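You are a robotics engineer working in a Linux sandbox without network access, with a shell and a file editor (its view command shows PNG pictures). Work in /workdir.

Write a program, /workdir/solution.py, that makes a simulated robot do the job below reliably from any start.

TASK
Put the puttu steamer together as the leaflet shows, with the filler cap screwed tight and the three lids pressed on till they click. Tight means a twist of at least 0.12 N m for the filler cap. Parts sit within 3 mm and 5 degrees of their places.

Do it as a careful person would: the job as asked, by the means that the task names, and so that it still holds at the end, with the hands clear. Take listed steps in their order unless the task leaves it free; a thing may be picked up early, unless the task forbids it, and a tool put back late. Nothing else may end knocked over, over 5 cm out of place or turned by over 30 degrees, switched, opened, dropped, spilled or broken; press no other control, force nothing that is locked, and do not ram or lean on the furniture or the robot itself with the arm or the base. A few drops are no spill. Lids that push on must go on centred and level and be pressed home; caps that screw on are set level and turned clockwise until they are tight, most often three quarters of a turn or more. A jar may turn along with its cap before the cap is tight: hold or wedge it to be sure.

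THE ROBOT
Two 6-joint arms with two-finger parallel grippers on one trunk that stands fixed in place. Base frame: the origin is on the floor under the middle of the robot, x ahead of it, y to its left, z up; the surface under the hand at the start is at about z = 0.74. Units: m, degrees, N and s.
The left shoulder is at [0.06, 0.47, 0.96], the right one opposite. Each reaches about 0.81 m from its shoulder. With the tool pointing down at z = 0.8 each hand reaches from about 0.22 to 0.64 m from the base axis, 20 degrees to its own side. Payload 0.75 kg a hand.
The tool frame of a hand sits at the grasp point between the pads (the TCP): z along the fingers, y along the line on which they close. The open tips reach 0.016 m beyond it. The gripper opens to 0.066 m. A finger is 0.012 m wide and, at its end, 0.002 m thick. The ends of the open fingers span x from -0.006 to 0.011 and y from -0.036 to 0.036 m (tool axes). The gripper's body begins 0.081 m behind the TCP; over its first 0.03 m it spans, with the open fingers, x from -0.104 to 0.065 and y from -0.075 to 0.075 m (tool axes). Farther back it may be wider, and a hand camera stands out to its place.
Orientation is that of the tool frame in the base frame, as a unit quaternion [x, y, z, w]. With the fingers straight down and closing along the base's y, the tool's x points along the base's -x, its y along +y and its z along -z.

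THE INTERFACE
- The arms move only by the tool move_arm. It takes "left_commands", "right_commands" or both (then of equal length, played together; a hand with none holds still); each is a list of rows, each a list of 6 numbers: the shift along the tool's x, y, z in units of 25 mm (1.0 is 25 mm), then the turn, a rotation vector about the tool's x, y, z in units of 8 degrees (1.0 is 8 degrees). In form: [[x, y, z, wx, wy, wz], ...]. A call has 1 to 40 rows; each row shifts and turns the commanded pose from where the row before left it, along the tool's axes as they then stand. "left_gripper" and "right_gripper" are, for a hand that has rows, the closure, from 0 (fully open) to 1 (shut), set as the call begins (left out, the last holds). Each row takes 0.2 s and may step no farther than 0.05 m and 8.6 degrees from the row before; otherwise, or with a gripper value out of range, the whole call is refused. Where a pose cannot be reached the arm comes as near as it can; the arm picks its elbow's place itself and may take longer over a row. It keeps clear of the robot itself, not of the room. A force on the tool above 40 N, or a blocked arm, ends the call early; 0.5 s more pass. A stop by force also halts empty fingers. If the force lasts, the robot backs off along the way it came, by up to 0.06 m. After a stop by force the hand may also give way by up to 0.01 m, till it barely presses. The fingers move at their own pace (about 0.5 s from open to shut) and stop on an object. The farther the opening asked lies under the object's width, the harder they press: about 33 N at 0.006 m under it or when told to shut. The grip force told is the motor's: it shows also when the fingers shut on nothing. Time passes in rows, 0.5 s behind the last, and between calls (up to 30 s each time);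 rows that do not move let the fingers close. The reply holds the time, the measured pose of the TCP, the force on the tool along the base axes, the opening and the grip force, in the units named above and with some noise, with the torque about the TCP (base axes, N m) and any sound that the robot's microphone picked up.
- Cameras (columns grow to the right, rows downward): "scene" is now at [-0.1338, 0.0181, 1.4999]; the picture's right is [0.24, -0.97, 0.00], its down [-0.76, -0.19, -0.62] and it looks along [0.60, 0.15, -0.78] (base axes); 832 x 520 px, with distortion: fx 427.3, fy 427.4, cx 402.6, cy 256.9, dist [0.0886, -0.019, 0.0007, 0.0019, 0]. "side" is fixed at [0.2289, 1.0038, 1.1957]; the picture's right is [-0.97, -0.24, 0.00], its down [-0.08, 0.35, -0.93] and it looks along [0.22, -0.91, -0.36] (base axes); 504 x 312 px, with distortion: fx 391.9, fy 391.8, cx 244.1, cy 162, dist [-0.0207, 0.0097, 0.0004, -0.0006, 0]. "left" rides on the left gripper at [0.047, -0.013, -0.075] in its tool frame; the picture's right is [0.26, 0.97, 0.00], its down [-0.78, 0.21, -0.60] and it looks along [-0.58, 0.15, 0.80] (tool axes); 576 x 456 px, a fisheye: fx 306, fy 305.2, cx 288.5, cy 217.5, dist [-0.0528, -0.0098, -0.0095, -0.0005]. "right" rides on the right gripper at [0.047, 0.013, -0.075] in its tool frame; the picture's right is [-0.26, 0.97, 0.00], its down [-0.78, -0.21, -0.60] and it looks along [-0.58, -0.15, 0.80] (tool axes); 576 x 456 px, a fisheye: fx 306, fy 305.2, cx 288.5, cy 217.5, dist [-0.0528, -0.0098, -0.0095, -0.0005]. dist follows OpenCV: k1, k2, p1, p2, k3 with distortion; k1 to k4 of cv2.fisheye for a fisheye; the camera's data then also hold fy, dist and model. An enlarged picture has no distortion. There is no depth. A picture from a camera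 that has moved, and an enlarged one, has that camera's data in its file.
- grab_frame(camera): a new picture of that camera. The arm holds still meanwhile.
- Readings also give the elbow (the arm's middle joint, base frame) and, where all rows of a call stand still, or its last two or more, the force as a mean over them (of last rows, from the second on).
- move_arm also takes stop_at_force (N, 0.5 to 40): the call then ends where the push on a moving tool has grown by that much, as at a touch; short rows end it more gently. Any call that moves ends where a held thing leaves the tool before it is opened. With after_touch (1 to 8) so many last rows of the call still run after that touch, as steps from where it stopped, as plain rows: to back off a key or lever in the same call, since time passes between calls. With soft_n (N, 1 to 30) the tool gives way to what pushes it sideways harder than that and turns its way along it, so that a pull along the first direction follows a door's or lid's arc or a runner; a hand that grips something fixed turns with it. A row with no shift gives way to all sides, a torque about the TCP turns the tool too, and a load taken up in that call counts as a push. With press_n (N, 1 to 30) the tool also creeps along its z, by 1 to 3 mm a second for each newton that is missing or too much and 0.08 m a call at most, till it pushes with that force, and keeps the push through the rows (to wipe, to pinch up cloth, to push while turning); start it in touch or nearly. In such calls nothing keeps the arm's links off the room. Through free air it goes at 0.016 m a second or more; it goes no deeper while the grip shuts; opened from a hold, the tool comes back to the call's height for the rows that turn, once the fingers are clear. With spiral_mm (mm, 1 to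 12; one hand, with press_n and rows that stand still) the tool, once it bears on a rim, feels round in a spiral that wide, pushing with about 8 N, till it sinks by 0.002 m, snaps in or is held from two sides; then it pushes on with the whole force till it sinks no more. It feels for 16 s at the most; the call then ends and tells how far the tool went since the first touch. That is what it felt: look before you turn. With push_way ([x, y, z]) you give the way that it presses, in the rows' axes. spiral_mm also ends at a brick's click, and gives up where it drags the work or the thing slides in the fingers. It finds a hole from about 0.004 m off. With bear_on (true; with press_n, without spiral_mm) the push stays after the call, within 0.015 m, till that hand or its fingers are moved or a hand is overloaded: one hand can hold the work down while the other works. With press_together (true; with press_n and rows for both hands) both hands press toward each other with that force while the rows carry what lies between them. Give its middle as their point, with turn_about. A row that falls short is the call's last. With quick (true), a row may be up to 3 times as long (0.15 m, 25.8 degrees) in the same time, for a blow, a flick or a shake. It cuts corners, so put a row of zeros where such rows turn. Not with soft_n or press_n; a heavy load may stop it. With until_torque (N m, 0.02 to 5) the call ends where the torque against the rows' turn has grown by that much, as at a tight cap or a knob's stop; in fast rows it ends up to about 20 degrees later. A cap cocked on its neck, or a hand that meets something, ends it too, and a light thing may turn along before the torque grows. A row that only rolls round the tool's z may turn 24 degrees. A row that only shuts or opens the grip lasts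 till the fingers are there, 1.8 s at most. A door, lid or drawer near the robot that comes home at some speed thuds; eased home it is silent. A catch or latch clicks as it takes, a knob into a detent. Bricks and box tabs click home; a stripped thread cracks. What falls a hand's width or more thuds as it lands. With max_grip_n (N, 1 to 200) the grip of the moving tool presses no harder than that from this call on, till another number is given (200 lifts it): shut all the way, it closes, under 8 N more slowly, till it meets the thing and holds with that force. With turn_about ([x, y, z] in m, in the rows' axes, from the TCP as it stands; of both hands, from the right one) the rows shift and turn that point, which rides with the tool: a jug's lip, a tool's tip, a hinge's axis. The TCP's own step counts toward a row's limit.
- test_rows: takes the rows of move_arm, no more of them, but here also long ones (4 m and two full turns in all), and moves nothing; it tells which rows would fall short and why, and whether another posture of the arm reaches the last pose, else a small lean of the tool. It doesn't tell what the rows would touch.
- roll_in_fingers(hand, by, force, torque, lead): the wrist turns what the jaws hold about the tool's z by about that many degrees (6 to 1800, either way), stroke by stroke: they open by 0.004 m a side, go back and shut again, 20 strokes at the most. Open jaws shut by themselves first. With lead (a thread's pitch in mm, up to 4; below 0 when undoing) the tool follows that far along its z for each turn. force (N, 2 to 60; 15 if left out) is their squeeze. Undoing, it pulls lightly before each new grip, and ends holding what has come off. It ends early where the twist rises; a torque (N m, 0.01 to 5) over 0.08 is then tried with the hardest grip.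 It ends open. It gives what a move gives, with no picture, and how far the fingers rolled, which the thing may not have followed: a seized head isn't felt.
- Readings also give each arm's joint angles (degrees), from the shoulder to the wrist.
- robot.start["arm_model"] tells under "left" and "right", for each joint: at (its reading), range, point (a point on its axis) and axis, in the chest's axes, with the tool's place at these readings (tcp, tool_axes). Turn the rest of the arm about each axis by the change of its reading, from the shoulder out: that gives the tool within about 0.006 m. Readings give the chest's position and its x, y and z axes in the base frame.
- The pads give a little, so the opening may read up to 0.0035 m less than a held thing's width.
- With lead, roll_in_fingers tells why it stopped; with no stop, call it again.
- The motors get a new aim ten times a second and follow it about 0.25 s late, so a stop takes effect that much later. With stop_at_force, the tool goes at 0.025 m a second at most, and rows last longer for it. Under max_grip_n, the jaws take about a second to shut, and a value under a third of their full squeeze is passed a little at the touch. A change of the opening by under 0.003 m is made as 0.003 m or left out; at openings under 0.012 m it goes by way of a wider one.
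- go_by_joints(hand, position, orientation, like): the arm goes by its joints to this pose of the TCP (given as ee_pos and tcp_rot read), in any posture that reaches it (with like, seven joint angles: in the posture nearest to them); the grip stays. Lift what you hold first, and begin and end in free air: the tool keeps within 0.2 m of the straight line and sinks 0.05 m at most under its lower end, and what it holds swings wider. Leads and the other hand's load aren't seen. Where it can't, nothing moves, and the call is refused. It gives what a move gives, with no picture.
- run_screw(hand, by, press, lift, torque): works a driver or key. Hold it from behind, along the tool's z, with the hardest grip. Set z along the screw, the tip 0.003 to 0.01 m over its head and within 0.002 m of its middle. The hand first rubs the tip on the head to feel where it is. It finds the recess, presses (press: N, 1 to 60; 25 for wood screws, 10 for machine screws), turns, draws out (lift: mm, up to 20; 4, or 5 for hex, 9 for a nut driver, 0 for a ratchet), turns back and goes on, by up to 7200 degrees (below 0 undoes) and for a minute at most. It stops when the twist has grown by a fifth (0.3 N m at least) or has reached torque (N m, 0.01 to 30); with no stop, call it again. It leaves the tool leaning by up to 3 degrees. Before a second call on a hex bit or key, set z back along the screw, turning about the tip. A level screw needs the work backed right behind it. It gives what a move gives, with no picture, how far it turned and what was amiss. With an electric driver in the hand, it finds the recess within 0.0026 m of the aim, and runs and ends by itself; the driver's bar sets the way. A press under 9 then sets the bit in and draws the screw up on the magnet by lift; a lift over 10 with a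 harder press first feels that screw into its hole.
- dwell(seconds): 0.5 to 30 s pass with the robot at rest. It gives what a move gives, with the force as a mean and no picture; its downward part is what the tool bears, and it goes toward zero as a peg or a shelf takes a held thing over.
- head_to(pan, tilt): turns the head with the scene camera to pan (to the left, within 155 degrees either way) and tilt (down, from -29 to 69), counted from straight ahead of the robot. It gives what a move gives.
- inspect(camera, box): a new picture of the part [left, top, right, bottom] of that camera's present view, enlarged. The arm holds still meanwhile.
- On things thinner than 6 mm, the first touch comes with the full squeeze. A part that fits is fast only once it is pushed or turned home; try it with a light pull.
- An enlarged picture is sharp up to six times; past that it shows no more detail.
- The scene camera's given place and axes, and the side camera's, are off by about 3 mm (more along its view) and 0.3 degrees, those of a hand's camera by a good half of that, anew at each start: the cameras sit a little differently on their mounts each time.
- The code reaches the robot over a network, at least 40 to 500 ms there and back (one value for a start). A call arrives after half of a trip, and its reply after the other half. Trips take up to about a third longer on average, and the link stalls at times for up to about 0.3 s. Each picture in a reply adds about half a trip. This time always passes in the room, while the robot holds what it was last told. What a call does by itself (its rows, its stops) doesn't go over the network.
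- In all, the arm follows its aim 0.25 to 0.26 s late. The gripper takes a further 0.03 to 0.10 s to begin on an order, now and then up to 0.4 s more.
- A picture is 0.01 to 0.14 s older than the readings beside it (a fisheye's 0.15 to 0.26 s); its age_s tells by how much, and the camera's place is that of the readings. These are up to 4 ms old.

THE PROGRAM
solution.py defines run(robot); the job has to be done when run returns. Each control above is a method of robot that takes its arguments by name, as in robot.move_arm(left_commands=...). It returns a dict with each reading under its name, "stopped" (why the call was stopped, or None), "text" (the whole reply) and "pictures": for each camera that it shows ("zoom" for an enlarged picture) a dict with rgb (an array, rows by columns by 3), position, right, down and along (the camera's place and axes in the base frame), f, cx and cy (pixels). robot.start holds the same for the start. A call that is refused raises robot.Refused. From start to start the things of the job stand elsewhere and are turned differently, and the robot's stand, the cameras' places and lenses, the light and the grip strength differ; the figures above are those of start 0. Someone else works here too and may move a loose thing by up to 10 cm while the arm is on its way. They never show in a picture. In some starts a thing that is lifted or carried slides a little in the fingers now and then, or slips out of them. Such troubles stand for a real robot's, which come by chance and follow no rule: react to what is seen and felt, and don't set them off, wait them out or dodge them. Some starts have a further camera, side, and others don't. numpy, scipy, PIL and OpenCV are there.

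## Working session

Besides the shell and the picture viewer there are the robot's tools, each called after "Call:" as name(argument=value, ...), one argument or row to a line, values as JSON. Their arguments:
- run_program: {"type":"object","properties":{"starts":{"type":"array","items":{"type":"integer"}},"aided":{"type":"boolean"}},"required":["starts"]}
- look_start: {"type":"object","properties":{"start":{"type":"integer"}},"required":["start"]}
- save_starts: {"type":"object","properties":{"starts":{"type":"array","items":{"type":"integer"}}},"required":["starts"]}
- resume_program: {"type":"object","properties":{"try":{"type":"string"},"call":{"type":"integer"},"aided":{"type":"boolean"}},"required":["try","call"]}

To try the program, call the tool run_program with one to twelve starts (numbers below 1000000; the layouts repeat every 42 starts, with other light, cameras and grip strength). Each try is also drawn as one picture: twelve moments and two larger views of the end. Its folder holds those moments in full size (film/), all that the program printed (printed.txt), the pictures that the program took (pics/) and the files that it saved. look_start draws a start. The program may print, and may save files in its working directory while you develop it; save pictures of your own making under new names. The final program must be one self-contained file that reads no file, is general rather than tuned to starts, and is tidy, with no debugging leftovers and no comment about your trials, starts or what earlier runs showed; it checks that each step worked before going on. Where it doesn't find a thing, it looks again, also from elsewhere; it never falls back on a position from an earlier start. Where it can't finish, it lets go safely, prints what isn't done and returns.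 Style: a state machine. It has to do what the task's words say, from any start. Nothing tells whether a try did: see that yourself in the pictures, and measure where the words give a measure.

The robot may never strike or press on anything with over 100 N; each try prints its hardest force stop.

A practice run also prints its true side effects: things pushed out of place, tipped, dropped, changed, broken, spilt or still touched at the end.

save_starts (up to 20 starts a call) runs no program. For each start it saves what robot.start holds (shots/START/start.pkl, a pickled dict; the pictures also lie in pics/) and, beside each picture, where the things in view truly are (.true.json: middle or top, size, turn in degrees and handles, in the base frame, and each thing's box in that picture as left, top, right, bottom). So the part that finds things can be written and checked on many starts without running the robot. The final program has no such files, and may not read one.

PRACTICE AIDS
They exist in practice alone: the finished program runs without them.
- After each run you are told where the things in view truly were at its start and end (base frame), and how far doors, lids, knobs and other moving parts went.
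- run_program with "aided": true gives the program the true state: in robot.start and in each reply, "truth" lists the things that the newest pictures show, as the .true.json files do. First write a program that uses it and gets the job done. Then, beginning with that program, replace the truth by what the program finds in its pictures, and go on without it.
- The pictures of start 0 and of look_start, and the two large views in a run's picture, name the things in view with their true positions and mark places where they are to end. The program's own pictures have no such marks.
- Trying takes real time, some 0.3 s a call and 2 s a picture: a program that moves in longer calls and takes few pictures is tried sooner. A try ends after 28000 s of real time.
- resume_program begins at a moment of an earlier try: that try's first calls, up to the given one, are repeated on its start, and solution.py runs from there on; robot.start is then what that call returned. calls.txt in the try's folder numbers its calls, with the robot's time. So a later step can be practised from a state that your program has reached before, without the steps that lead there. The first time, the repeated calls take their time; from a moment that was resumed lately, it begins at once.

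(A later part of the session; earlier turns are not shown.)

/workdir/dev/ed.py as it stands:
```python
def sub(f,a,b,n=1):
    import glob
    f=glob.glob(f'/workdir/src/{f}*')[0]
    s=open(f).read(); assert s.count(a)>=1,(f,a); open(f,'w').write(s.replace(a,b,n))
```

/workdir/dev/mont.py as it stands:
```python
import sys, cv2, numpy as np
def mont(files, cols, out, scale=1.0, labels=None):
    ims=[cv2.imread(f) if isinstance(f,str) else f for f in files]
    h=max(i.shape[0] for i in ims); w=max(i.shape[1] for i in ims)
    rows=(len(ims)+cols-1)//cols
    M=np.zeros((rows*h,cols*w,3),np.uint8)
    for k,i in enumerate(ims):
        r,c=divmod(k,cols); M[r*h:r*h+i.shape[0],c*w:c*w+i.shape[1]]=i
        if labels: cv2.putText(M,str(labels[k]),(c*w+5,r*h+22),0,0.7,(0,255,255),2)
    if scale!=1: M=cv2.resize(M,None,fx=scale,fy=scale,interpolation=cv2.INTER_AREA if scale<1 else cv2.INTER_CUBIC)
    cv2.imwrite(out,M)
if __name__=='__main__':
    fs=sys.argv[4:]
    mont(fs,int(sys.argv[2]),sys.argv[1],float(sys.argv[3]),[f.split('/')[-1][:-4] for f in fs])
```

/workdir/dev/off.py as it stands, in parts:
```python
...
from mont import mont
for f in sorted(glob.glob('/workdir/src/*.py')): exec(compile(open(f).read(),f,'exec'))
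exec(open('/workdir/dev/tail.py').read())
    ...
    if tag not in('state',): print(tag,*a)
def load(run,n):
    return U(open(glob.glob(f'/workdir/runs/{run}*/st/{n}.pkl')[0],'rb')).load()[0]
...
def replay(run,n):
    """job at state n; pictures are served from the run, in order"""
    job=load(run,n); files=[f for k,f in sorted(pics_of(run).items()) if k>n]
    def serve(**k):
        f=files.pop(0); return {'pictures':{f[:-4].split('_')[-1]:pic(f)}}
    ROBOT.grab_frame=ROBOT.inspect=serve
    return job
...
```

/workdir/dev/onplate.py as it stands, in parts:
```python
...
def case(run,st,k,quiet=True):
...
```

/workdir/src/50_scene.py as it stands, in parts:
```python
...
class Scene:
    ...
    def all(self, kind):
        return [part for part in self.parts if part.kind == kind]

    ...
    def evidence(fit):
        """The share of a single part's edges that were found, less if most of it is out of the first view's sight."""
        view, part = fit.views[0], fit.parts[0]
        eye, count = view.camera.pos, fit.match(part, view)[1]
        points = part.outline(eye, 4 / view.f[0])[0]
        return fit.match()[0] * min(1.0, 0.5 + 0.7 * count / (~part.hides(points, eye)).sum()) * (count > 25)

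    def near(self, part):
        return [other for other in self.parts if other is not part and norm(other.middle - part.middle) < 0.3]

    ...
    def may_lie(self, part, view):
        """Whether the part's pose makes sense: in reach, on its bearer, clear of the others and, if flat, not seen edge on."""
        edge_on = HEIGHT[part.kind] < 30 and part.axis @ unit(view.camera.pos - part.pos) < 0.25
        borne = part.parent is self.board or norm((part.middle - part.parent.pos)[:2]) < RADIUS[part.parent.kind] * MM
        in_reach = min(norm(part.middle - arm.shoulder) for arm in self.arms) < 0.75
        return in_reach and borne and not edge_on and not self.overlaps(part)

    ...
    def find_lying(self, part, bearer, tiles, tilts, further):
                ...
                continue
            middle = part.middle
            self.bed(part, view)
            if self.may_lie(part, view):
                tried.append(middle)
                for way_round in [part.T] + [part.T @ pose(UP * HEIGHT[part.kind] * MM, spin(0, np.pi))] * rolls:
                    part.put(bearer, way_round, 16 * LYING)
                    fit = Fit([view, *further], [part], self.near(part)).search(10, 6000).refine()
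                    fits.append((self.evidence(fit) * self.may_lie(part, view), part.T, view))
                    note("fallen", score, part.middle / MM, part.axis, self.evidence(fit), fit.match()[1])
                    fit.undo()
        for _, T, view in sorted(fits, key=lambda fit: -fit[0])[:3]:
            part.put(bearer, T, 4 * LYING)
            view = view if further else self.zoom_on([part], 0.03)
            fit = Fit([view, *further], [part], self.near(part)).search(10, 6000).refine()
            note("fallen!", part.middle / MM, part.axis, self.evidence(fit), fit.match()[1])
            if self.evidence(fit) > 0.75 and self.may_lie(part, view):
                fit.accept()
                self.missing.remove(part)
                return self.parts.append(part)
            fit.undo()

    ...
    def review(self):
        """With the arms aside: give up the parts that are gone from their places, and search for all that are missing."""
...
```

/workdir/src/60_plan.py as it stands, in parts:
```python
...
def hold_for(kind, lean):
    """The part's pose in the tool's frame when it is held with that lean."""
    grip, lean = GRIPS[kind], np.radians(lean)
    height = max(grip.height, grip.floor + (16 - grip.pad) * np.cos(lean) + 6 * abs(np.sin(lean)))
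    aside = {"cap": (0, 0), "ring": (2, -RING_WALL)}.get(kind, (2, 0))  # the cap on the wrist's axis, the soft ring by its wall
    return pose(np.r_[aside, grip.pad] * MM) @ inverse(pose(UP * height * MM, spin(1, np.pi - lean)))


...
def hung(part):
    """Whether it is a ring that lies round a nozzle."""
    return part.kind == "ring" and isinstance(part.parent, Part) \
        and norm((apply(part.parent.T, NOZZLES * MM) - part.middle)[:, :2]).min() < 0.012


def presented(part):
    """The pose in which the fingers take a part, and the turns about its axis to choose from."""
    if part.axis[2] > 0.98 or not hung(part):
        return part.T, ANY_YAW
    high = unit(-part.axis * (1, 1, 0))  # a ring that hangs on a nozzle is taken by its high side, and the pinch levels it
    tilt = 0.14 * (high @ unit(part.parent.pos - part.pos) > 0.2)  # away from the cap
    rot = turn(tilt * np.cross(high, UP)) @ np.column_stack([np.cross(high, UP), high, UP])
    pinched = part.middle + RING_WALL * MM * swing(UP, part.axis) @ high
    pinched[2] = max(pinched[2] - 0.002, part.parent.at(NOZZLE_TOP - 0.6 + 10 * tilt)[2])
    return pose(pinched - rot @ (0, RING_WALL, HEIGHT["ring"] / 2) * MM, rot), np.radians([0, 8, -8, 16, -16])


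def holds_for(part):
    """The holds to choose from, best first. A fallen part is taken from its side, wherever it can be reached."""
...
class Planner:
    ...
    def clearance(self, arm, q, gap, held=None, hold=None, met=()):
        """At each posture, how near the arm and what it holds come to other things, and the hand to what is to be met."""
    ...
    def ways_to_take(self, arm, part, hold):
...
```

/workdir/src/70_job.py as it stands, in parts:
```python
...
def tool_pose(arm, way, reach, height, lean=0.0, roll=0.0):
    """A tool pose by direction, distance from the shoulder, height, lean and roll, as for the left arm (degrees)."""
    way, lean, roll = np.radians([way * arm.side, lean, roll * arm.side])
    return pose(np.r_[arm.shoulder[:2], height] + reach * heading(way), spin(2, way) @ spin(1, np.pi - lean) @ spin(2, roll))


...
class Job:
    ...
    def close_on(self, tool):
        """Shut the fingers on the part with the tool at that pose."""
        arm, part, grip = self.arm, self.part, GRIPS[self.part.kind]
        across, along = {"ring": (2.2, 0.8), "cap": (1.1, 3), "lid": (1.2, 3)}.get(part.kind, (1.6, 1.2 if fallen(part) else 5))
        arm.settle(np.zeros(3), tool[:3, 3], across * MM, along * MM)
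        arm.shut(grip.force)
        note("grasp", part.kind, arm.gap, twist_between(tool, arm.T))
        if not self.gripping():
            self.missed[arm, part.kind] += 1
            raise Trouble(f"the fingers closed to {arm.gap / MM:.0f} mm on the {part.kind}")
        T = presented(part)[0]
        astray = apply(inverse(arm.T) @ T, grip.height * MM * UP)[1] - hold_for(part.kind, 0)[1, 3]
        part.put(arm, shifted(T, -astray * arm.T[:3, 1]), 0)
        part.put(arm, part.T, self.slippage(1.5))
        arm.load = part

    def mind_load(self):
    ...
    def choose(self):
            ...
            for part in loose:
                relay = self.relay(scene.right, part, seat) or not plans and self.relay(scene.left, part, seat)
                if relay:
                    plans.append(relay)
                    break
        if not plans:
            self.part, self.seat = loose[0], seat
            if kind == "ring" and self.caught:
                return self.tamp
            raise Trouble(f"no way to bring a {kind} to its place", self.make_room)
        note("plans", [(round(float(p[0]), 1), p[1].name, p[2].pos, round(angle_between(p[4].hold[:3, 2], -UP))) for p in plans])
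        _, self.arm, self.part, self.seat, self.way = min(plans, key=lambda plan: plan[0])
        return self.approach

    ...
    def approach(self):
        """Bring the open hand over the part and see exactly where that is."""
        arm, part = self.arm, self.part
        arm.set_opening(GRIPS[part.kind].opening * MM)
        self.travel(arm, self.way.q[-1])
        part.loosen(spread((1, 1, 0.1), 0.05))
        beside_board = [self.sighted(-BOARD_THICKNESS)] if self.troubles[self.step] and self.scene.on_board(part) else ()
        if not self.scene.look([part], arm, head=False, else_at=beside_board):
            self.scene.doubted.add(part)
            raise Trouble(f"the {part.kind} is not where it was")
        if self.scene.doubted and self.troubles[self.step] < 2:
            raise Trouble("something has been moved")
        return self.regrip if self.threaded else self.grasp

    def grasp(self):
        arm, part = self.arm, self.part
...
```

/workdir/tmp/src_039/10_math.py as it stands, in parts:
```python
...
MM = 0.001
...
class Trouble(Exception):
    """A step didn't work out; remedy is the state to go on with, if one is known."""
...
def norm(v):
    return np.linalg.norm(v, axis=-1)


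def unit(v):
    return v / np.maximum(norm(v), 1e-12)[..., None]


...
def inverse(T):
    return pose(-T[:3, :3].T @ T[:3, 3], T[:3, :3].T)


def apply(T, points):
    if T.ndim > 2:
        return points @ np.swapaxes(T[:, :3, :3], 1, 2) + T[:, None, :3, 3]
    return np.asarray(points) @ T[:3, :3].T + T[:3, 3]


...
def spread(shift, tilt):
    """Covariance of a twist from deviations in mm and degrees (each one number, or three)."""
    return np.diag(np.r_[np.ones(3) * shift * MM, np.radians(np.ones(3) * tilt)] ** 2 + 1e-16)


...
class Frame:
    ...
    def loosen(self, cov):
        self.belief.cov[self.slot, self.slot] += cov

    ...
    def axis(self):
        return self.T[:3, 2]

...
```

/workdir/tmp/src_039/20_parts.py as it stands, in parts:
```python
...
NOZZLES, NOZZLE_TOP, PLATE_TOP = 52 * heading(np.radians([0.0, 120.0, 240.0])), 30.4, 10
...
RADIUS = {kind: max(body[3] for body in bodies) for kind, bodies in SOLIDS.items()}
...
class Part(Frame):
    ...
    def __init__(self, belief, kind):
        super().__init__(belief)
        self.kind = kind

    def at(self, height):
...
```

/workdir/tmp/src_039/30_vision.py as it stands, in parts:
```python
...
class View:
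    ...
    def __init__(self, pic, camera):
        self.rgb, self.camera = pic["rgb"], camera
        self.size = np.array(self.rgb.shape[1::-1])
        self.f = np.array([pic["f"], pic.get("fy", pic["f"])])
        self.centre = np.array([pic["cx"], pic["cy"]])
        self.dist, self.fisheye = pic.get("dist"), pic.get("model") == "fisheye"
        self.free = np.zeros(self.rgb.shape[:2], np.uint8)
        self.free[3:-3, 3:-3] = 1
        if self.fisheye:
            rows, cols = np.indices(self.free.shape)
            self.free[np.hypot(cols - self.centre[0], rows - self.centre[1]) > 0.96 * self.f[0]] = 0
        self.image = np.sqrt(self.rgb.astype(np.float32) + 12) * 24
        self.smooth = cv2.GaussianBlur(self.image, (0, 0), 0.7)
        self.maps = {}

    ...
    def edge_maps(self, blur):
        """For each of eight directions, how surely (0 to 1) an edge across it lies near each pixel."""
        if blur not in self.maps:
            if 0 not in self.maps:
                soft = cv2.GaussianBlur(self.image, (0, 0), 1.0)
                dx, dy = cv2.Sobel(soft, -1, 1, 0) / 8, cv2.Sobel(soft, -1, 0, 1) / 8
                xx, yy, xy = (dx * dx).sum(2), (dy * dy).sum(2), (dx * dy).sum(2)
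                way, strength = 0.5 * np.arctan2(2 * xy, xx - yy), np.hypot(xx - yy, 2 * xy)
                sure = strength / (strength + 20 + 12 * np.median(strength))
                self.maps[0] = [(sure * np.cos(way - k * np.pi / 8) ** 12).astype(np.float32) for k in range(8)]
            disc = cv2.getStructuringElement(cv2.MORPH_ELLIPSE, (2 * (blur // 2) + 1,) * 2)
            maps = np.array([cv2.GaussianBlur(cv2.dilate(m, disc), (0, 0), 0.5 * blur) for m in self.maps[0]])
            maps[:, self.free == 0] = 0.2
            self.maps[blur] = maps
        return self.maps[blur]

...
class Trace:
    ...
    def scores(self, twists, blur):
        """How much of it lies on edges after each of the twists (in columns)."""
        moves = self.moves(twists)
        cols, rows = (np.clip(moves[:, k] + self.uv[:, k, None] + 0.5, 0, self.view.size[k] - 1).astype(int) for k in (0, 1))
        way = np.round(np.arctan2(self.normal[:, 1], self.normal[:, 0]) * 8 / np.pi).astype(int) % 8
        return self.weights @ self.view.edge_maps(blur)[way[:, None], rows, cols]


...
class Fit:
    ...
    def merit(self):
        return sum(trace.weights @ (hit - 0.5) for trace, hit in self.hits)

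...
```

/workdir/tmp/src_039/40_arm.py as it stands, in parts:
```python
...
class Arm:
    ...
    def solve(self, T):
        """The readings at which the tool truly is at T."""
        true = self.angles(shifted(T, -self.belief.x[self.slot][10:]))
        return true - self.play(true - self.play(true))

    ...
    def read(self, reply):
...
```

Call:
run_program(
  starts=[43,48,51,52,44,47,49,53,54,55],
)

```text
start 43: the program ran to its end; ended at 602 s after 298 calls; force stops 0; side effects: none; picture: runs/040_start43/film.png
truly, at the start (base frame, m): puttu pot middle [0.492, 0.178, 0.794], turned 90.0 degrees; nozzle plate middle [0.498, 0.393, 0.774], turned 87.0 degrees; sealing ring middle [0.324, 0.481, 0.755], turned 113.0 degrees; puttu tube middle [0.611, 0.023, 0.827], turned 82.0 degrees; coir sleeve middle [0.457, 0.018, 0.777], turned 90.0 degrees; stemmed sieve middle [0.523, 0.554, 0.814], turned 96.0 degrees; sealing ring middle [0.344, 0.378, 0.755], turned 90.0 degrees; puttu tube middle [0.599, -0.062, 0.827], turned 90.0 degrees; coir sleeve middle [0.469, -0.056, 0.777], turned 87.0 degrees; stemmed sieve middle [0.454, 0.526, 0.814], turned 118.0 degrees; sealing ring middle [0.315, 0.29, 0.755], turned 8.0 degrees; puttu tube middle [0.578, -0.227, 0.827], turned -154.0 degrees; coir sleeve middle [0.415, -0.209, 0.777], turned -39.0 degrees; stemmed sieve middle [0.384, 0.564, 0.814], turned -169.0 degrees; filler cap middle [0.303, 0.165, 0.759], turned -95.0 degrees; tube lid middle [0.352, 0.018, 0.765], turned 90.0 degrees
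truly, at the end (base frame, m): puttu pot middle [0.491, 0.178, 0.794], turned 90.0 degrees; nozzle plate middle [0.49, 0.177, 0.852], turned 54.0 degrees; sealing ring middle [0.537, 0.198, 0.843], turned 70.0 degrees; puttu tube middle [0.611, 0.023, 0.827], turned 82.0 degrees; coir sleeve middle [0.457, 0.018, 0.777], turned 90.0 degrees; stemmed sieve middle [0.523, 0.554, 0.814], turned 96.0 degrees; sealing ring middle [0.484, 0.126, 0.843], turned 161.0 degrees; puttu tube middle [0.599, -0.062, 0.827], turned 90.0 degrees; coir sleeve middle [0.469, -0.056, 0.777], turned 87.0 degrees; stemmed sieve middle [0.454, 0.526, 0.814], turned 118.0 degrees; sealing ring middle [0.448, 0.208, 0.843], turned 35.0 degrees; puttu tube middle [0.578, -0.227, 0.827], turned -154.0 degrees; coir sleeve middle [0.415, -0.209, 0.777], turned -39.0 degrees; stemmed sieve middle [0.384, 0.564, 0.814], turned -169.0 degrees; filler cap middle [0.49, 0.177, 0.873], turned 18.0 degrees; tube lid middle [0.352, 0.018, 0.765], turned 90.0 degrees
align: dropped on purpose
check: the ring is not seen in its place
align: dropped on purpose
carry: the left arm was stopped: stopped in row 8 (left hand): the held thing left the tool; the commanded pose is now the measured one
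check: the ring doesn't sit in its place
align: dropped on purpose
The steamer is put together.
todo [] 0 wall 1908

start 48: the program ran to its end; ended at 621 s after 338 calls; force stops 0; side effects: none; picture: runs/040_start48/film.png
truly, at the start (base frame, m): puttu pot middle [0.542, 0.228, 0.794], turned 90.0 degrees; nozzle plate middle [0.567, 0.446, 0.774], turned -75.0 degrees; sealing ring middle [0.392, 0.503, 0.755], turned 78.0 degrees; puttu tube middle [0.617, 0.068, 0.827], turned 90.0 degrees; coir sleeve middle [0.507, 0.068, 0.777], turned 90.0 degrees; stemmed sieve middle [0.617, 0.603, 0.814], turned 90.0 degrees; sealing ring middle [0.394, 0.428, 0.755], turned 90.0 degrees; puttu tube middle [0.619, -0.008, 0.827], turned 169.0 degrees; coir sleeve middle [0.507, -0.027, 0.777], turned 90.0 degrees; stemmed sieve middle [0.495, 0.613, 0.814], turned -79.0 degrees; sealing ring middle [0.375, 0.277, 0.755], turned 8.0 degrees; puttu tube middle [0.613, -0.145, 0.827], turned 110.0 degrees; coir sleeve middle [0.506, -0.181, 0.777], turned 138.0 degrees; stemmed sieve middle [0.41, 0.618, 0.814], turned -66.0 degrees; filler cap middle [0.402, 0.193, 0.759], turned 123.0 degrees; tube lid middle [0.396, 0.094, 0.765], turned 132.0 degrees
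truly, at the end (base frame, m): puttu pot middle [0.536, 0.232, 0.794], turned 87.0 degrees; nozzle plate middle [0.536, 0.233, 0.852], turned -87.0 degrees; sealing ring middle [0.588, 0.238, 0.843], turned -41.0 degrees; puttu tube middle [0.617, 0.068, 0.827], turned 90.0 degrees; coir sleeve middle [0.507, 0.068, 0.777], turned 90.0 degrees; stemmed sieve middle [0.617, 0.603, 0.814], turned 90.0 degrees; sealing ring middle [0.512, 0.188, 0.843], turned -32.0 degrees; puttu tube middle [0.619, -0.008, 0.827], turned 169.0 degrees; coir sleeve middle [0.507, -0.027, 0.777], turned 90.0 degrees; stemmed sieve middle [0.495, 0.613, 0.814], turned -79.0 degrees; sealing ring middle [0.531, 0.226, 0.854], turned 56.0 degrees; puttu tube middle [0.613, -0.145, 0.827], turned 110.0 degrees; coir sleeve middle [0.506, -0.181, 0.777], turned 138.0 degrees; stemmed sieve middle [0.41, 0.618, 0.814], turned -66.0 degrees; filler cap middle [0.536, 0.233, 0.873], turned 176.0 degrees; tube lid middle [0.396, 0.094, 0.765], turned 132.0 degrees
align: dropped on purpose
hook: the left arm was stopped: stopped in row 12 (left hand): the held thing left the tool; the commanded pose is now the measured one
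approach: the ring is not where it was
align: dropped on purpose
align: dropped on purpose
grasp: the fingers closed to 0 mm on the ring
choose: no way to bring a ring to its place
choose: no way to bring a ring to its place
choose: no way to bring a ring to its place
choose: no way to bring a ring to its place
choose: no way to bring a ring to its place
choose: no way to bring a ring to its place
choose: no way to bring a ring to its place
choose: no way to bring a ring to its place
Not done: ring 3
todo [('ring', 2)] 1 wall 2022

start 51: the simulator could not run this start; take another

start 52: the program ran to its end; ended at 469 s after 277 calls; force stops 0; side effects: none; picture: runs/040_start52/film.png
truly, at the start (base frame, m): puttu pot middle [0.493, 0.067, 0.794], turned 91.0 degrees; nozzle plate middle [0.515, 0.285, 0.774], turned -74.0 degrees; sealing ring middle [0.341, 0.355, 0.755], turned 91.0 degrees; puttu tube middle [0.548, -0.095, 0.827], turned 16.0 degrees; coir sleeve middle [0.46, -0.093, 0.777], turned 91.0 degrees; stemmed sieve middle [0.587, 0.439, 0.814], turned 99.0 degrees; sealing ring middle [0.342, 0.265, 0.755], turned 91.0 degrees; puttu tube middle [0.607, -0.174, 0.827], turned -176.0 degrees; coir sleeve middle [0.519, -0.197, 0.777], turned -4.0 degrees; stemmed sieve middle [0.482, 0.442, 0.814], turned 91.0 degrees; sealing ring middle [0.343, 0.175, 0.755], turned 91.0 degrees; puttu tube middle [0.552, -0.283, 0.827], turned -98.0 degrees; coir sleeve middle [0.456, -0.32, 0.777], turned 10.0 degrees; stemmed sieve middle [0.32, 0.427, 0.814], turned -130.0 degrees; filler cap middle [0.339, 0.02, 0.759], turned -56.0 degrees; tube lid middle [0.347, -0.105, 0.765], turned 148.0 degrees
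truly, at the end (base frame, m): puttu pot middle [0.468, 0.09, 0.794], turned 86.0 degrees; nozzle plate middle [0.468, 0.092, 0.852], turned -92.0 degrees; sealing ring middle [0.544, 0.09, 0.853], turned 39.0 degrees; puttu tube middle [0.548, -0.095, 0.827], turned 16.0 degrees; coir sleeve middle [0.461, -0.093, 0.777], turned 91.0 degrees; stemmed sieve middle [0.587, 0.439, 0.814], turned 99.0 degrees; sealing ring middle [0.342, 0.265, 0.755], turned 91.0 degrees; puttu tube middle [0.607, -0.174, 0.827], turned -176.0 degrees; coir sleeve middle [0.519, -0.197, 0.777], turned -4.0 degrees; stemmed sieve middle [0.482, 0.442, 0.814], turned 91.0 degrees; sealing ring middle [0.343, 0.175, 0.755], turned 91.0 degrees; puttu tube middle [0.552, -0.283, 0.827], turned -98.0 degrees; coir sleeve middle [0.456, -0.32, 0.777], turned 10.0 degrees; stemmed sieve middle [0.32, 0.427, 0.814], turned -130.0 degrees; filler cap middle [0.468, 0.092, 0.873], turned -69.0 degrees; tube lid middle [0.347, -0.105, 0.765], turned 148.0 degrees
start_thread: the cap doesn't take the thread
grasp: the left arm was stopped: stopped in row 3 (left hand): the held thing left the tool; the commanded pose is now the measured one
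align: dropped on purpose
check: the ring is not seen in its place
choose: no way to bring a ring to its place
choose: no way to bring a ring to its place
choose: no way to bring a ring to its place
choose: no way to bring a ring to its place
choose: no way to bring a ring to its place
choose: no way to bring a ring to its place
choose: no way to bring a ring to its place
Not done: ring 1, ring 2, ring 3
todo [('ring', 0)] 3 wall 1758

start 44: the simulator could not run this start; take another

start 47: the program ran to its end; ended at 577 s after 303 calls; force stops 0; side effects: none; picture: runs/040_start47/film.png
truly, at the start (base frame, m): puttu pot middle [0.487, 0.11, 0.794], turned 92.0 degrees; nozzle plate middle [0.505, 0.328, 0.774], turned -73.0 degrees; sealing ring middle [0.383, 0.506, 0.755], turned -11.0 degrees; puttu tube middle [0.621, -0.053, 0.827], turned 5.0 degrees; coir sleeve middle [0.491, -0.057, 0.777], turned -43.0 degrees; stemmed sieve middle [0.55, 0.487, 0.814], turned 92.0 degrees; sealing ring middle [0.332, 0.305, 0.755], turned 92.0 degrees; puttu tube middle [0.562, -0.152, 0.827], turned 47.0 degrees; coir sleeve middle [0.449, -0.154, 0.777], turned -20.0 degrees; stemmed sieve middle [0.334, 0.393, 0.814], turned 179.0 degrees; sealing ring middle [0.299, 0.229, 0.755], turned 174.0 degrees; puttu tube middle [0.548, -0.263, 0.827], turned 48.0 degrees; coir sleeve middle [0.463, -0.241, 0.777], turned 92.0 degrees; stemmed sieve middle [0.309, 0.498, 0.814], turned 171.0 degrees; filler cap middle [0.362, 0.112, 0.759], turned 65.0 degrees; tube lid middle [0.318, -0.007, 0.765], turned -135.0 degrees
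truly, at the end (base frame, m): puttu pot middle [0.487, 0.112, 0.794], turned 94.0 degrees; nozzle plate middle [0.487, 0.111, 0.852], turned -74.0 degrees; sealing ring middle [0.474, 0.06, 0.843], turned 27.0 degrees; puttu tube middle [0.621, -0.053, 0.827], turned 5.0 degrees; coir sleeve middle [0.491, -0.057, 0.777], turned -43.0 degrees; stemmed sieve middle [0.55, 0.487, 0.814], turned 92.0 degrees; sealing ring middle [0.537, 0.125, 0.843], turned -25.0 degrees; puttu tube middle [0.562, -0.152, 0.827], turned 47.0 degrees; coir sleeve middle [0.449, -0.154, 0.777], turned -20.0 degrees; stemmed sieve middle [0.334, 0.393, 0.814], turned 179.0 degrees; sealing ring middle [0.45, 0.147, 0.843], turned 157.0 degrees; puttu tube middle [0.548, -0.263, 0.827], turned 48.0 degrees; coir sleeve middle [0.463, -0.241, 0.777], turned 92.0 degrees; stemmed sieve middle [0.309, 0.498, 0.814], turned 171.0 degrees; filler cap middle [0.487, 0.111, 0.873], turned 18.0 degrees; tube lid middle [0.318, -0.007, 0.765], turned -135.0 degrees
align: dropped on purpose
align: dropped on purpose
check: the ring is not seen in its place
align: dropped on purpose
The steamer is put together.
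todo [] 0 wall 1804

start 49: the simulator could not run this start; take another

start 53: the simulator could not run this start; take another

start 54: the program ran to its end; ended at 644 s after 285 calls; force stops 0; side effects: none; picture: runs/040_start54/film.png
truly, at the start (base frame, m): puttu pot middle [0.492, 0.178, 0.794], turned 90.0 degrees; nozzle plate middle [0.517, 0.396, 0.774], turned -75.0 degrees; sealing ring middle [0.344, 0.468, 0.755], turned 90.0 degrees; puttu tube middle [0.543, 0.017, 0.827], turned 93.0 degrees; coir sleeve middle [0.457, 0.018, 0.777], turned 90.0 degrees; stemmed sieve middle [0.543, 0.568, 0.814], turned -156.0 degrees; sealing ring middle [0.344, 0.378, 0.755], turned 90.0 degrees; puttu tube middle [0.559, -0.085, 0.827], turned 149.0 degrees; coir sleeve middle [0.438, -0.066, 0.777], turned -79.0 degrees; stemmed sieve middle [0.46, 0.569, 0.814], turned -49.0 degrees; sealing ring middle [0.33, 0.216, 0.755], turned -116.0 degrees; puttu tube middle [0.569, -0.189, 0.827], turned -171.0 degrees; coir sleeve middle [0.474, -0.18, 0.777], turned -148.0 degrees; stemmed sieve middle [0.387, 0.579, 0.814], turned 170.0 degrees; filler cap middle [0.317, 0.116, 0.759], turned 20.0 degrees; tube lid middle [0.337, 0.027, 0.765], turned -180.0 degrees
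truly, at the end (base frame, m): puttu pot middle [0.486, 0.167, 0.794], turned 93.0 degrees; nozzle plate middle [0.486, 0.165, 0.852], turned -70.0 degrees; sealing ring middle [0.535, 0.183, 0.843], turned 42.0 degrees; puttu tube middle [0.543, 0.017, 0.827], turned 93.0 degrees; coir sleeve middle [0.457, 0.018, 0.777], turned 90.0 degrees; stemmed sieve middle [0.543, 0.568, 0.814], turned -156.0 degrees; sealing ring middle [0.477, 0.114, 0.843], turned 128.0 degrees; puttu tube middle [0.559, -0.085, 0.827], turned 149.0 degrees; coir sleeve middle [0.438, -0.066, 0.777], turned -79.0 degrees; stemmed sieve middle [0.46, 0.569, 0.814], turned -49.0 degrees; sealing ring middle [0.445, 0.198, 0.843], turned -141.0 degrees; puttu tube middle [0.569, -0.189, 0.827], turned -171.0 degrees; coir sleeve middle [0.474, -0.18, 0.777], turned -148.0 degrees; stemmed sieve middle [0.387, 0.579, 0.814], turned 170.0 degrees; filler cap middle [0.486, 0.165, 0.873], turned 126.0 degrees; tube lid middle [0.337, 0.027, 0.765], turned -180.0 degrees
align: dropped on purpose
align: dropped on purpose
check: the ring doesn't sit in its place
align: dropped on purpose
check: the ring is not seen in its place
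The steamer is put together.
todo [] 0 wall 1920

start 55: the program ran to its end; ended at 592 s after 302 calls; force stops 0; side effects: none; picture: runs/040_start55/film.png
truly, at the start (base frame, m): puttu pot middle [0.492, 0.176, 0.794], turned 89.0 degrees; nozzle plate middle [0.52, 0.394, 0.774], turned -76.0 degrees; sealing ring middle [0.325, 0.513, 0.755], turned 46.0 degrees; puttu tube middle [0.526, 0.012, 0.827], turned -24.0 degrees; coir sleeve middle [0.309, -0.096, 0.777], turned -95.0 degrees; stemmed sieve middle [0.572, 0.55, 0.814], turned 89.0 degrees; sealing ring middle [0.346, 0.378, 0.755], turned 89.0 degrees; puttu tube middle [0.652, -0.093, 0.815], turned -139.0 degrees; coir sleeve middle [0.454, -0.078, 0.777], turned 89.0 degrees; stemmed sieve middle [0.492, 0.551, 0.814], turned 89.0 degrees; sealing ring middle [0.327, 0.296, 0.755], turned -51.0 degrees; puttu tube middle [0.597, -0.18, 0.827], turned 0.0 degrees; coir sleeve middle [0.461, -0.196, 0.777], turned 46.0 degrees; stemmed sieve middle [0.412, 0.552, 0.814], turned 89.0 degrees; filler cap middle [0.296, 0.104, 0.759], turned -104.0 degrees; tube lid middle [0.356, -0.004, 0.765], turned -135.0 degrees
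truly, at the end (base frame, m): puttu pot middle [0.489, 0.174, 0.794], turned 89.0 degrees; nozzle plate middle [0.488, 0.174, 0.852], turned -81.0 degrees; sealing ring middle [0.539, 0.18, 0.843], turned -37.0 degrees; puttu tube middle [0.526, 0.012, 0.827], turned -24.0 degrees; coir sleeve middle [0.308, -0.096, 0.777], turned -95.0 degrees; stemmed sieve middle [0.572, 0.55, 0.814], turned 89.0 degrees; sealing ring middle [0.468, 0.126, 0.843], turned 68.0 degrees; puttu tube middle [0.652, -0.093, 0.815], turned -139.0 degrees; coir sleeve middle [0.454, -0.078, 0.777], turned 89.0 degrees; stemmed sieve middle [0.492, 0.551, 0.814], turned 89.0 degrees; sealing ring middle [0.455, 0.214, 0.843], turned -77.0 degrees; puttu tube middle [0.597, -0.18, 0.827], turned 0.0 degrees; coir sleeve middle [0.461, -0.195, 0.777], turned 46.0 degrees; stemmed sieve middle [0.412, 0.552, 0.814], turned 89.0 degrees; filler cap middle [0.488, 0.174, 0.873], turned -46.0 degrees; tube lid middle [0.356, -0.004, 0.765], turned -135.0 degrees
align: dropped on purpose
check: the ring doesn't sit in its place
align: dropped on purpose
align: dropped on purpose
check: the ring is not seen in its place
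check: the ring is not seen in its place
check: the ring is not seen in its place
check: the ring is not seen in its place
The steamer is put together.
todo [] 0 wall 1905
```

```bash
cd /workdir; ls runs | grep 040; for s in 51 44 49 53; do ls runs/040_start$s 2>/dev/null | tr '\n' ' '; tail -2 runs/040_start$s/log.txt 2>/dev/null | cut -c1-150; done; for s in 48 52; do echo; grep "TROUBLE\|DROP\|CHECK\|tamp \|fallen! .* 0\.[789][0-9]* [0-9]*$\|grasp \|lost\|plans\|HEARD\|state search" runs/040_start$s/log.txt | awk '$1>56' | cut -c1-150 | head -36; done; df -h . | tail -1; free -g
```

```text
040_start43
040_start44
040_start47
040_start48
040_start49
040_start51
040_start52
040_start53
040_start54
040_start55
log.txt ov pics printed.txt solution.py st  212  415.1 state grasp [('ring', 1)] left cpu 70 wall 891
 213  421.3 followed 0.045 True [-49.86  43.09  74.01  36.16  57.18 -68.16] [-0.1   0.42  0.48 -0.12 -0.38 -0.15] [  -7.63   -9.35   30.21   24.95  -2
log.txt ov pics printed.txt solution.py st  246  447.4 fallen 0.3617 [468.72 241.32 855.37] [ 0.02 -0.11  0.99] 0.3928 219
 246  447.4 fallen 0.3573 [462.38 234.25 859.81] [-0.79  0.15  0.6 ] 0.4371 249
log.txt ov pics printed.txt solution.py st  207  440.1 look False 3 0.85/1360 ring 0.43/159 plate 0.83/336 | 0.81/1454 ring 0.36/225 plate 0.86/766 u 1.7 low:ring 0.39/384
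 207  440.1 state look_again [('ring', 1)] left cpu 91 wall 1024
log.txt ov pics printed.txt solution.py st  228  428.8 fallen 0.3656 [550.31 139.91 850.84] [ 0.63 -0.54  0.56] 0.6559 250
 228  428.8 fallen 0.3437 [566.94 139.78 854.52] [ 0.16 -0.49  0.85] 0.4925 236

  59   85.5 state grasp [('cap', 0)] left cpu 17 wall 224
  61   89.9 grasp cap 0.0248 [ 0.97 -0.3   1.81 -0.15 -0.21 -0.12]
  84  138.6 grasp cap 0.0248 [-0.76  0.17  0.18 -0.03  0.03 -0.09]
  93  156.9 grasp cap 0.0241 [ 0.03 -0.32  0.59 -0.01 -0.12 -0.12]
 102  180.0 grasp cap 0.0252 [ 0.46 -0.26 -1.65 -0.13 -0.21 -0.05]
 120  203.2 CHECK cap [-0.24 -0.01  0.11] 0.2831
 120  203.2 plans [(2.4, 'left', array([0.39, 0.5 , 0.75]), 10)]
 123  212.5 state grasp [('ring', 0)] left cpu 30 wall 595
 125  216.8 grasp ring 0.0051 [ 0.83  0.1   0.93 -0.01 -0.11 -0.13]
 131  231.7 DROP [567.85 280.46 888.47]
 131  231.7 TROUBLE dropped on purpose
 145  240.7 plans [(6.8, 'left', array([0.56, 0.28, 0.84]), 0)]
 148  256.6 state grasp [('ring', 0)] left cpu 42 wall 685
 151  262.6 grasp ring 0.0051 [-0.12 -0.36  0.32 -0.11 -0.04  0.01]
 160  284.4 TROUBLE the left arm was stopped: stopped in row 12 (left hand): the held thing left the tool; the commanded pose is now the measured one
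 167  292.3 CHECK ring [ 0.15  1.08 -0.42] 1.5272
 167  292.3 plans [(1.2, 'left', array([0.39, 0.43, 0.75]), 0)]
 170  299.1 TROUBLE the ring is not where it was
 182  306.9 lost ring [0.39 0.43 0.75] 0.0529 334
 182  306.9 plans [(1.4, 'left', array([0.41, 0.37, 0.75]), 0)]
 185  315.7 state grasp [('ring', 1)] left cpu 54 wall 799
 187  320.0 grasp ring 0.0048 [ 0.2  -0.26  0.69  0.11  0.08 -0.05]
 193  334.9 DROP [483.79 229.78 892.73]
 193  334.9 TROUBLE dropped on purpose
 207  343.8 fallen! [484.01 229.66 852.7 ] [-0.11 -0.32  0.94] 0.9602 227
 207  343.8 plans [(5.2, 'left', array([0.48, 0.23, 0.85]), 0)]
 210  360.2 state grasp [('ring', 1)] left cpu 67 wall 893
 213  366.2 grasp ring 0.0051 [-1.07  0.11  0.52  0.4   0.02 -0.21]
 228  394.0 CHECK ring [-0.01  0.65 -0.58] 0.5178
 237  400.8 plans [(1.4, 'left', array([0.37, 0.28, 0.75]), 0)]
 240  410.6 state grasp [('ring', 2)] left cpu 123 wall 1625
 244  419.3 grasp ring 0.0051 [ 0.69 -0.5  -0.08 -0.24 -0.14  0.13]
 250  434.0 DROP [518.1  242.67 891.6 ]
 250  434.0 TROUBLE dropped on purpose
 265  443.8 fallen! [531.11 247.36 860.11] [-0.35  0.25  0.9 ] 0.9327 147
 265  443.8 plans [(4.8, 'left', array([0.53, 0.25, 0.86]), 0)]

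  59   94.7 CHECK plate [ 0.05  0.11 -0.39] 0.0715
  59   94.7 plans [(1.5, 'left', array([0.35, 0.02, 0.75]), 0)]
  62  101.4 state grasp [('cap', 0)] left cpu 19 wall 258
  64  106.1 grasp cap 0.0241 [-0.25 -0.44  1.13 -0.2  -0.08 -0.1 ]
  79  131.3 TROUBLE the cap doesn't take the thread
 115  198.0 grasp cap 0.0252 [-0.43  0.65 -0.12  0.65 -0.02  0.17]
 126  224.9 grasp cap 0.0241 [-0.59  1.    0.28  0.35  0.3   0.19]
 135  243.6 grasp cap 0.0252 [-0.03  0.35  3.31  0.05  0.1   0.05]
 153  271.0 CHECK cap [-0.11 -0.14 -0.03] 0.5459
 153  271.0 plans [(3.7, 'left', array([0.35, 0.36, 0.75]), 10)]
 156  279.1 state grasp [('ring', 0)] left cpu 32 wall 709
 159  285.4 grasp ring 0.0051 [ 0.29 -0.27  0.7   0.18  0.42 -0.38]
 160  287.0 TROUBLE the left arm was stopped: stopped in row 3 (left hand): the held thing left the tool; the commanded pose is now the measured one
 172  295.9 plans [(3.6, 'left', array([0.34, 0.35, 0.75]), 10)]
 175  305.7 state grasp [('ring', 0)] left cpu 36 wall 761
 178  312.2 grasp ring 0.0051 [ 0.91 -0.25  0.27  0.02 -0.21 -0.14]
 184  326.8 DROP [542.54  94.79 898.65]
 184  326.8 TROUBLE dropped on purpose
 199  359.6 TROUBLE the ring is not seen in its place
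 211  376.3 lost ring [0.53 0.09 0.84] 0.4284 150
 218  376.3 fallen! [221.3  359.38 769.09] [0.9  0.01 0.44] 0.8002 258
 218  376.3 state search [('ring', 0)] left cpu 142 wall 1609
 226  421.2 fallen! [549.2   94.4  854.41] [ 0.65 -0.01  0.76] 0.8539 314
 226  421.2 TROUBLE no way to bring a ring to its place
 235  432.0 TROUBLE no way to bring a ring to its place
 242  432.0 TROUBLE no way to bring a ring to its place
 249  432.0 TROUBLE no way to bring a ring to its place
 256  432.0 TROUBLE no way to bring a ring to its place
 263  432.0 TROUBLE no way to bring a ring to its place
 270  432.0 TROUBLE no way to bring a ring to its place
/dev/vda        252G   12G   70G  15% /
               total        used        free      shared  buff/cache   available
Mem:               3           0           3           0           0           3
Swap:              0           0           0
```

View /workdir/tmp/m.png

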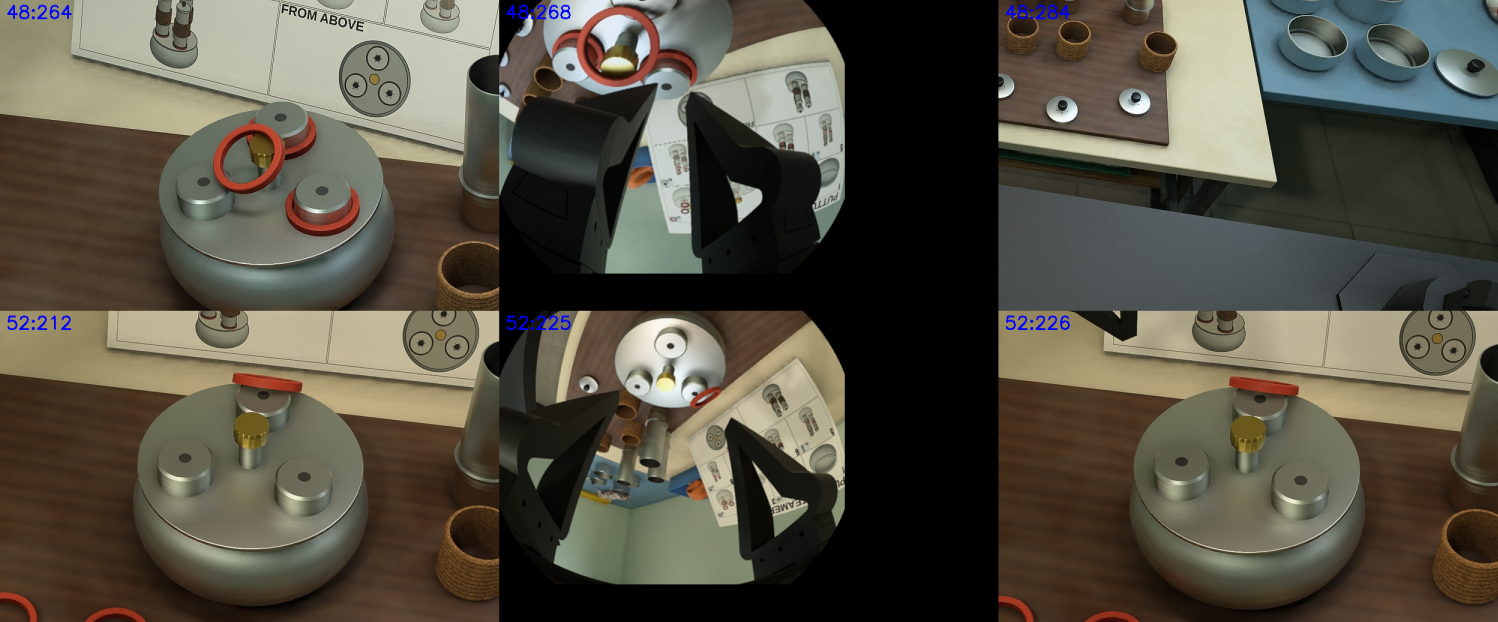

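```bash
cd /workdir; cat > tmp/e.py <<'E'
exec(open('/workdir/dev/off.py').read())
import resource
_hung=hung
for run,n in [('040_start48',289),('040_start52',235)]:
    job=load(run,n); sc=job.scene; part=[p for p in sc.all('ring') if p.parent is not sc.board and p not in job.fitted.values()][0]
    plate=part.parent
    print(run,apply(inverse(plate.T),part.middle)/MM,part.axis,(part.middle-plate.pos)/MM,'reach',norm((part.pos-sc.left.shoulder)[:2]))
    for forced in (0,1):
        hung=(lambda p: p is part) if forced else _hung
        print([[round(float(w.cost),1) for w in job.planner.ways_to_take(sc.left,part,h)[:1]] for h in holds_for(part)],[[round(float(w.cost),1) for w in job.planner.ways_to_take(sc.right,part,h)[:1]] for h in holds_for(part)])
    T,yaws=presented(part); h=hold_for('ring',0); q=sc.left.solve((T@inverse(h))[None]); print(np.degrees(q),job.planner.clearance(sc.left,q,.018,met=part.stack+sc.all('cap')),[ (p.kind,job.planner.clearance(sc.left,q,.018,met=[p])[1]) for p in part.stack+sc.all('cap')])
E
python3 tmp/e.py
```

```text
040_start48 [-5.43 -7.24 23.58] [0.17 0.35 0.92] [-4.99 -7.54 23.58] reach 0.5259346407341252
[[], [], [], [], [], [], []] [[], [], [], [], [], [], []]
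[[0.3], [0.5], [1.0], [0.7], [], [], [1.0]] [[], [], [], [], [], [], []]
[[-29.88  49.98  55.02  -0.85  72.97 175.39]] (array([0.02]), array([0.])) [('ring', array([0.])), ('plate', array([0.])), ('pot', array([0.03])), ('cap', array([0.]))]
040_start52 [74.82  1.67 23.5 ] [ 0.65 -0.01  0.76] [74.75 -0.13 23.79] reach 0.6148560117745151
[[], [], [], [], [], [], []] [[], [], [], [], [], [], []]
[[], [], [], [1.0], [], [], [0.5]] [[], [], [], [], [], [], []]
[[nan nan nan nan nan nan]] (array([0.03]), array([nan])) [('ring', array([nan])), ('plate', array([nan])), ('pot', array([nan])), ('cap', array([nan]))]
```

```bash
cd /workdir; python3 - <<'E'
import sys; sys.path.insert(0,'dev')
from ed import sub
sub('20','''        self.kind = kind
''','''        self.kind, self.snagged = kind, False
''')
sub('60','''    """Whether it is a ring that lies round a nozzle."""
    return part.kind == "ring" and isinstance(part.parent, Part) \\
        and norm((apply(part.parent.T, NOZZLES * MM) - part.middle)[:, :2]).min() < 0.012
''','''    """Whether it is a ring that lies round a nozzle, or so on the plate that the fingers can't come along its axis."""
    return part.kind == "ring" and isinstance(part.parent, Part) \\
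        and (part.snagged or norm((apply(part.parent.T, NOZZLES * MM) - part.middle)[:, :2]).min() < 0.012)
''')
sub('60','''# a ring that hangs on a nozzle is taken by its high side''','''# a hung ring is taken by its high side''')
sub('70','''                return self.tamp
            raise''','''                return self.tamp
            if kind == "ring" and self.part.parent is seat.holder and not hung(self.part):
                self.part.snagged = True
                return self.choose
            raise''')
sub('70','''        arm.load = part
''','''        arm.load, part.snagged = part, False
''')
sub('70','''        part.loosen(spread((1, 1, 0.1), 0.05))
        beside_board''','''        part.loosen(spread((1, 1, 0.1), 0.05))
        expected = part.skin
        beside_board''')
sub('70','''            raise Trouble("something has been moved")
''','''            raise Trouble("something has been moved")
        if norm(part.skin - expected).max() > 0.012 and part.axis[2] < 0.98:
            raise Trouble(f"the {part.kind} lies otherwise than was planned for", self.choose)
''')
sub('50','''view.camera.pos - part.pos) < 0.25''','''view.camera.pos - part.pos) < 0.35''')
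sub('50','''if self.evidence(fit) > 0.75 and''','''if self.evidence(fit) > (0.75 if further else 0.8) and''')
sub('50','''fits.append((self.evidence(fit) * self.may_lie(part, view), part.T, view))''','''fits.append((fit.merit() * self.may_lie(part, view), part.T, view))''')
sub('30','''"""For each of eight directions, how surely (0 to 1) an edge''','''"""For each of eight directions, how surely (0 to 255) an edge''')
sub('30','''[(sure * np.cos(way - k * np.pi / 8) ** 12).astype(np.float32) for''','''[np.rint(255 * sure * np.cos(way - k * np.pi / 8) ** 12).astype(np.uint8) for''')
sub('30','maps[:, self.free == 0] = 0.2','maps[:, self.free == 0] = 51')
sub('30','return self.weights @ self.view.edge_maps(blur)[way[:, None], rows, cols]','return (self.weights / 255).astype(np.float32) @ self.view.edge_maps(blur)[way[:, None], rows, cols]')
sub('30','''        self.image = np.sqrt(self.rgb.astype(np.float32) + 12) * 24
        self.smooth = cv2.GaussianBlur(self.image, (0, 0), 0.7)
''','''        self.image = np.sqrt(self.rgb.astype(np.float32) + 12) * 24
        self.smooth = cv2.GaussianBlur(self.image, (0, 0), 0.7)
''')
s=open('dev/off.py').read()
s=s.replace("def load(run,n):","Part.snagged=False\ndef load(run,n):"); open('dev/off.py','w').write(s)
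E
cat > tmp/e.py <<'E'
exec(open('/workdir/dev/onplate.py').read().split("if __name__")[0])
import resource
ims=[case(*c) for c in [('039_start43',141,152),('039_start51',276,286),('039_start48',309,319),('040_start48',253,264),('039_start43',173,174),('039_start52',165,166)]]
mont(ims,3,'/workdir/tmp/m.png',.62); print(resource.getrusage(0).ru_maxrss/1e3)
E
grep "state review" runs/040_start48/log.txt | head -5 | cut -c1-40; python3 tmp/e.py
cat > tmp/e2.py <<'E'
exec(open('/workdir/dev/off.py').read())
import resource
note=lambda *a:None
job=replay('040_start52',201); sc=job.scene
for arm in sc.arms: arm.q=arm.solve(tool_pose(arm,25,0.27,1.07,0,60)); arm.known=None,None
t=time.time()
try: sc.review()
except Exception as e: print(repr(e))
print(time.time()-t,resource.getrusage(0).ru_maxrss/1e3,[p.kind for p in sc.missing])
E
grep "state review" runs/040_start52/log.txt | head -5 | cut -c1-40; python3 tmp/e2.py; sed 's#/workdir/src/#/workdir/tmp/src_039/#' dev/off.py > tmp/off39.py; sed 's#dev/off.py#tmp/off39.py#' tmp/e2.py > tmp/e3.py; python3 tmp/e3.py
```

```text
 134  236.4 state review [('ring', 0)] l
 172  303.3 state review [('ring', 1)] l
 196  339.6 state review [('ring', 1)] l
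 228  394.0 state review [('ring', 2)] l
 253  439.2 state review [('ring', 2)] l
  fallen! [539.67 218.74 853.61] [-0.05  0.47  0.88] 0.99 214
039_start43 152 FOUND 5.0
  fallen! [455.39 182.   866.66] [-0.68 -0.64  0.35] 0.94 208
039_start51 286 FOUND 4.7
  fallen! [484.12 189.31 855.61] [-0.36  0.08  0.93] 0.96 229
039_start48 319 FOUND 3.6
  fallen! [515.87 241.84 874.84] [-0.32  0.27  0.91] 0.96 224
  fallen! [541.69 250.73 850.29] [-0.36  0.21  0.91] 0.73 113
  fallen! [544.86 251.96 847.1 ] [-0.37  0.2   0.91] 0.64 102
040_start48 264 no 4.8
  fallen! [491.06 214.69 861.62] [0.34 0.69 0.64] 0.84 364
039_start43 174 FOUND 4.3
  fallen! [535.65 103.76 856.91] [0.44 0.22 0.87] 0.92 282
  fallen! [535.64 103.75 856.92] [0.44 0.22 0.87] 0.92 280
  fallen! [535.64 103.74 856.91] [0.44 0.22 0.87] 0.93 282
039_start52 166 no 4.4
214.352
 163  291.9 state review [('ring', 0)] l
 201  371.7 state review [('ring', 0)] l
 226  421.2 state review [('ring', 0)] l
 235  432.0 state review [('ring', 0)] l
 242  432.0 state review [('ring', 0)] l
20.502791166305542 356.216 ['ring']
15.217424154281616 629.376 ['ring']
```

```bash
cd /workdir; python3 - <<'E'
import sys; sys.path.insert(0,'dev')
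from ed import sub
sub('50','''    def may_lie(self, part, view):''','''    def may_lie(self, part, views):''')
sub('50','''part.axis @ unit(view.camera.pos - part.pos) < 0.35''','''all(part.axis @ unit(view.camera.pos - part.pos) < 0.35 for view in views)''')
sub('50','''            if self.may_lie(part, view):''','''            if self.may_lie(part, [view]):''')
sub('50','''fit.merit() * self.may_lie(part, view)''','''fit.merit() * self.may_lie(part, fit.views)''')
sub('50','''0.8) and self.may_lie(part, view):''','''0.8) and self.may_lie(part, fit.views):''')
sub('50','''< 0.6 * RADIUS[other.kind] * MM
                   for other in self.near(part) if other not in part.stack)''','''< 0.6 * RADIUS[other.kind] * MM
                   and other.kind != "cap" for other in self.near(part) if other not in part.stack)''')
E
python3 tmp/e.py; grep -n "def overlaps" -A5 src/50_scene.py
```

```text
  fallen! [536.57 217.79 856.55] [-0.05  0.48  0.88] 0.99 215
039_start43 152 FOUND 5.0
  fallen! [455.39 182.   866.66] [-0.68 -0.64  0.35] 0.94 208
039_start51 286 FOUND 4.8
  fallen! [484.12 189.31 855.61] [-0.36  0.08  0.93] 0.96 229
039_start48 319 FOUND 3.7
  fallen! [517.53 242.44 873.24] [-0.32  0.26  0.91] 0.97 221
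040_start48 264 FOUND 4.1
  fallen! [491.06 214.69 861.62] [0.34 0.69 0.64] 0.84 364
039_start43 174 FOUND 4.4
  fallen! [535.65 103.76 856.91] [0.44 0.22 0.87] 0.92 282
  fallen! [535.64 103.75 856.92] [0.44 0.22 0.87] 0.92 280
  fallen! [535.64 103.74 856.91] [0.44 0.22 0.87] 0.93 282
039_start52 166 no 4.5
198.716
120:    def overlaps(self, part):
121-        core = (part.skin + part.middle) / 2
122-        return any(other.distance(part.skin).min() < -0.004 or norm(other.middle - core).min() < 0.6 * RADIUS[other.kind] * MM
123-                   and other.kind != "cap" for other in self.near(part) if other not in part.stack)
124-
125-    def confirm(self, part, T, view, least):
```

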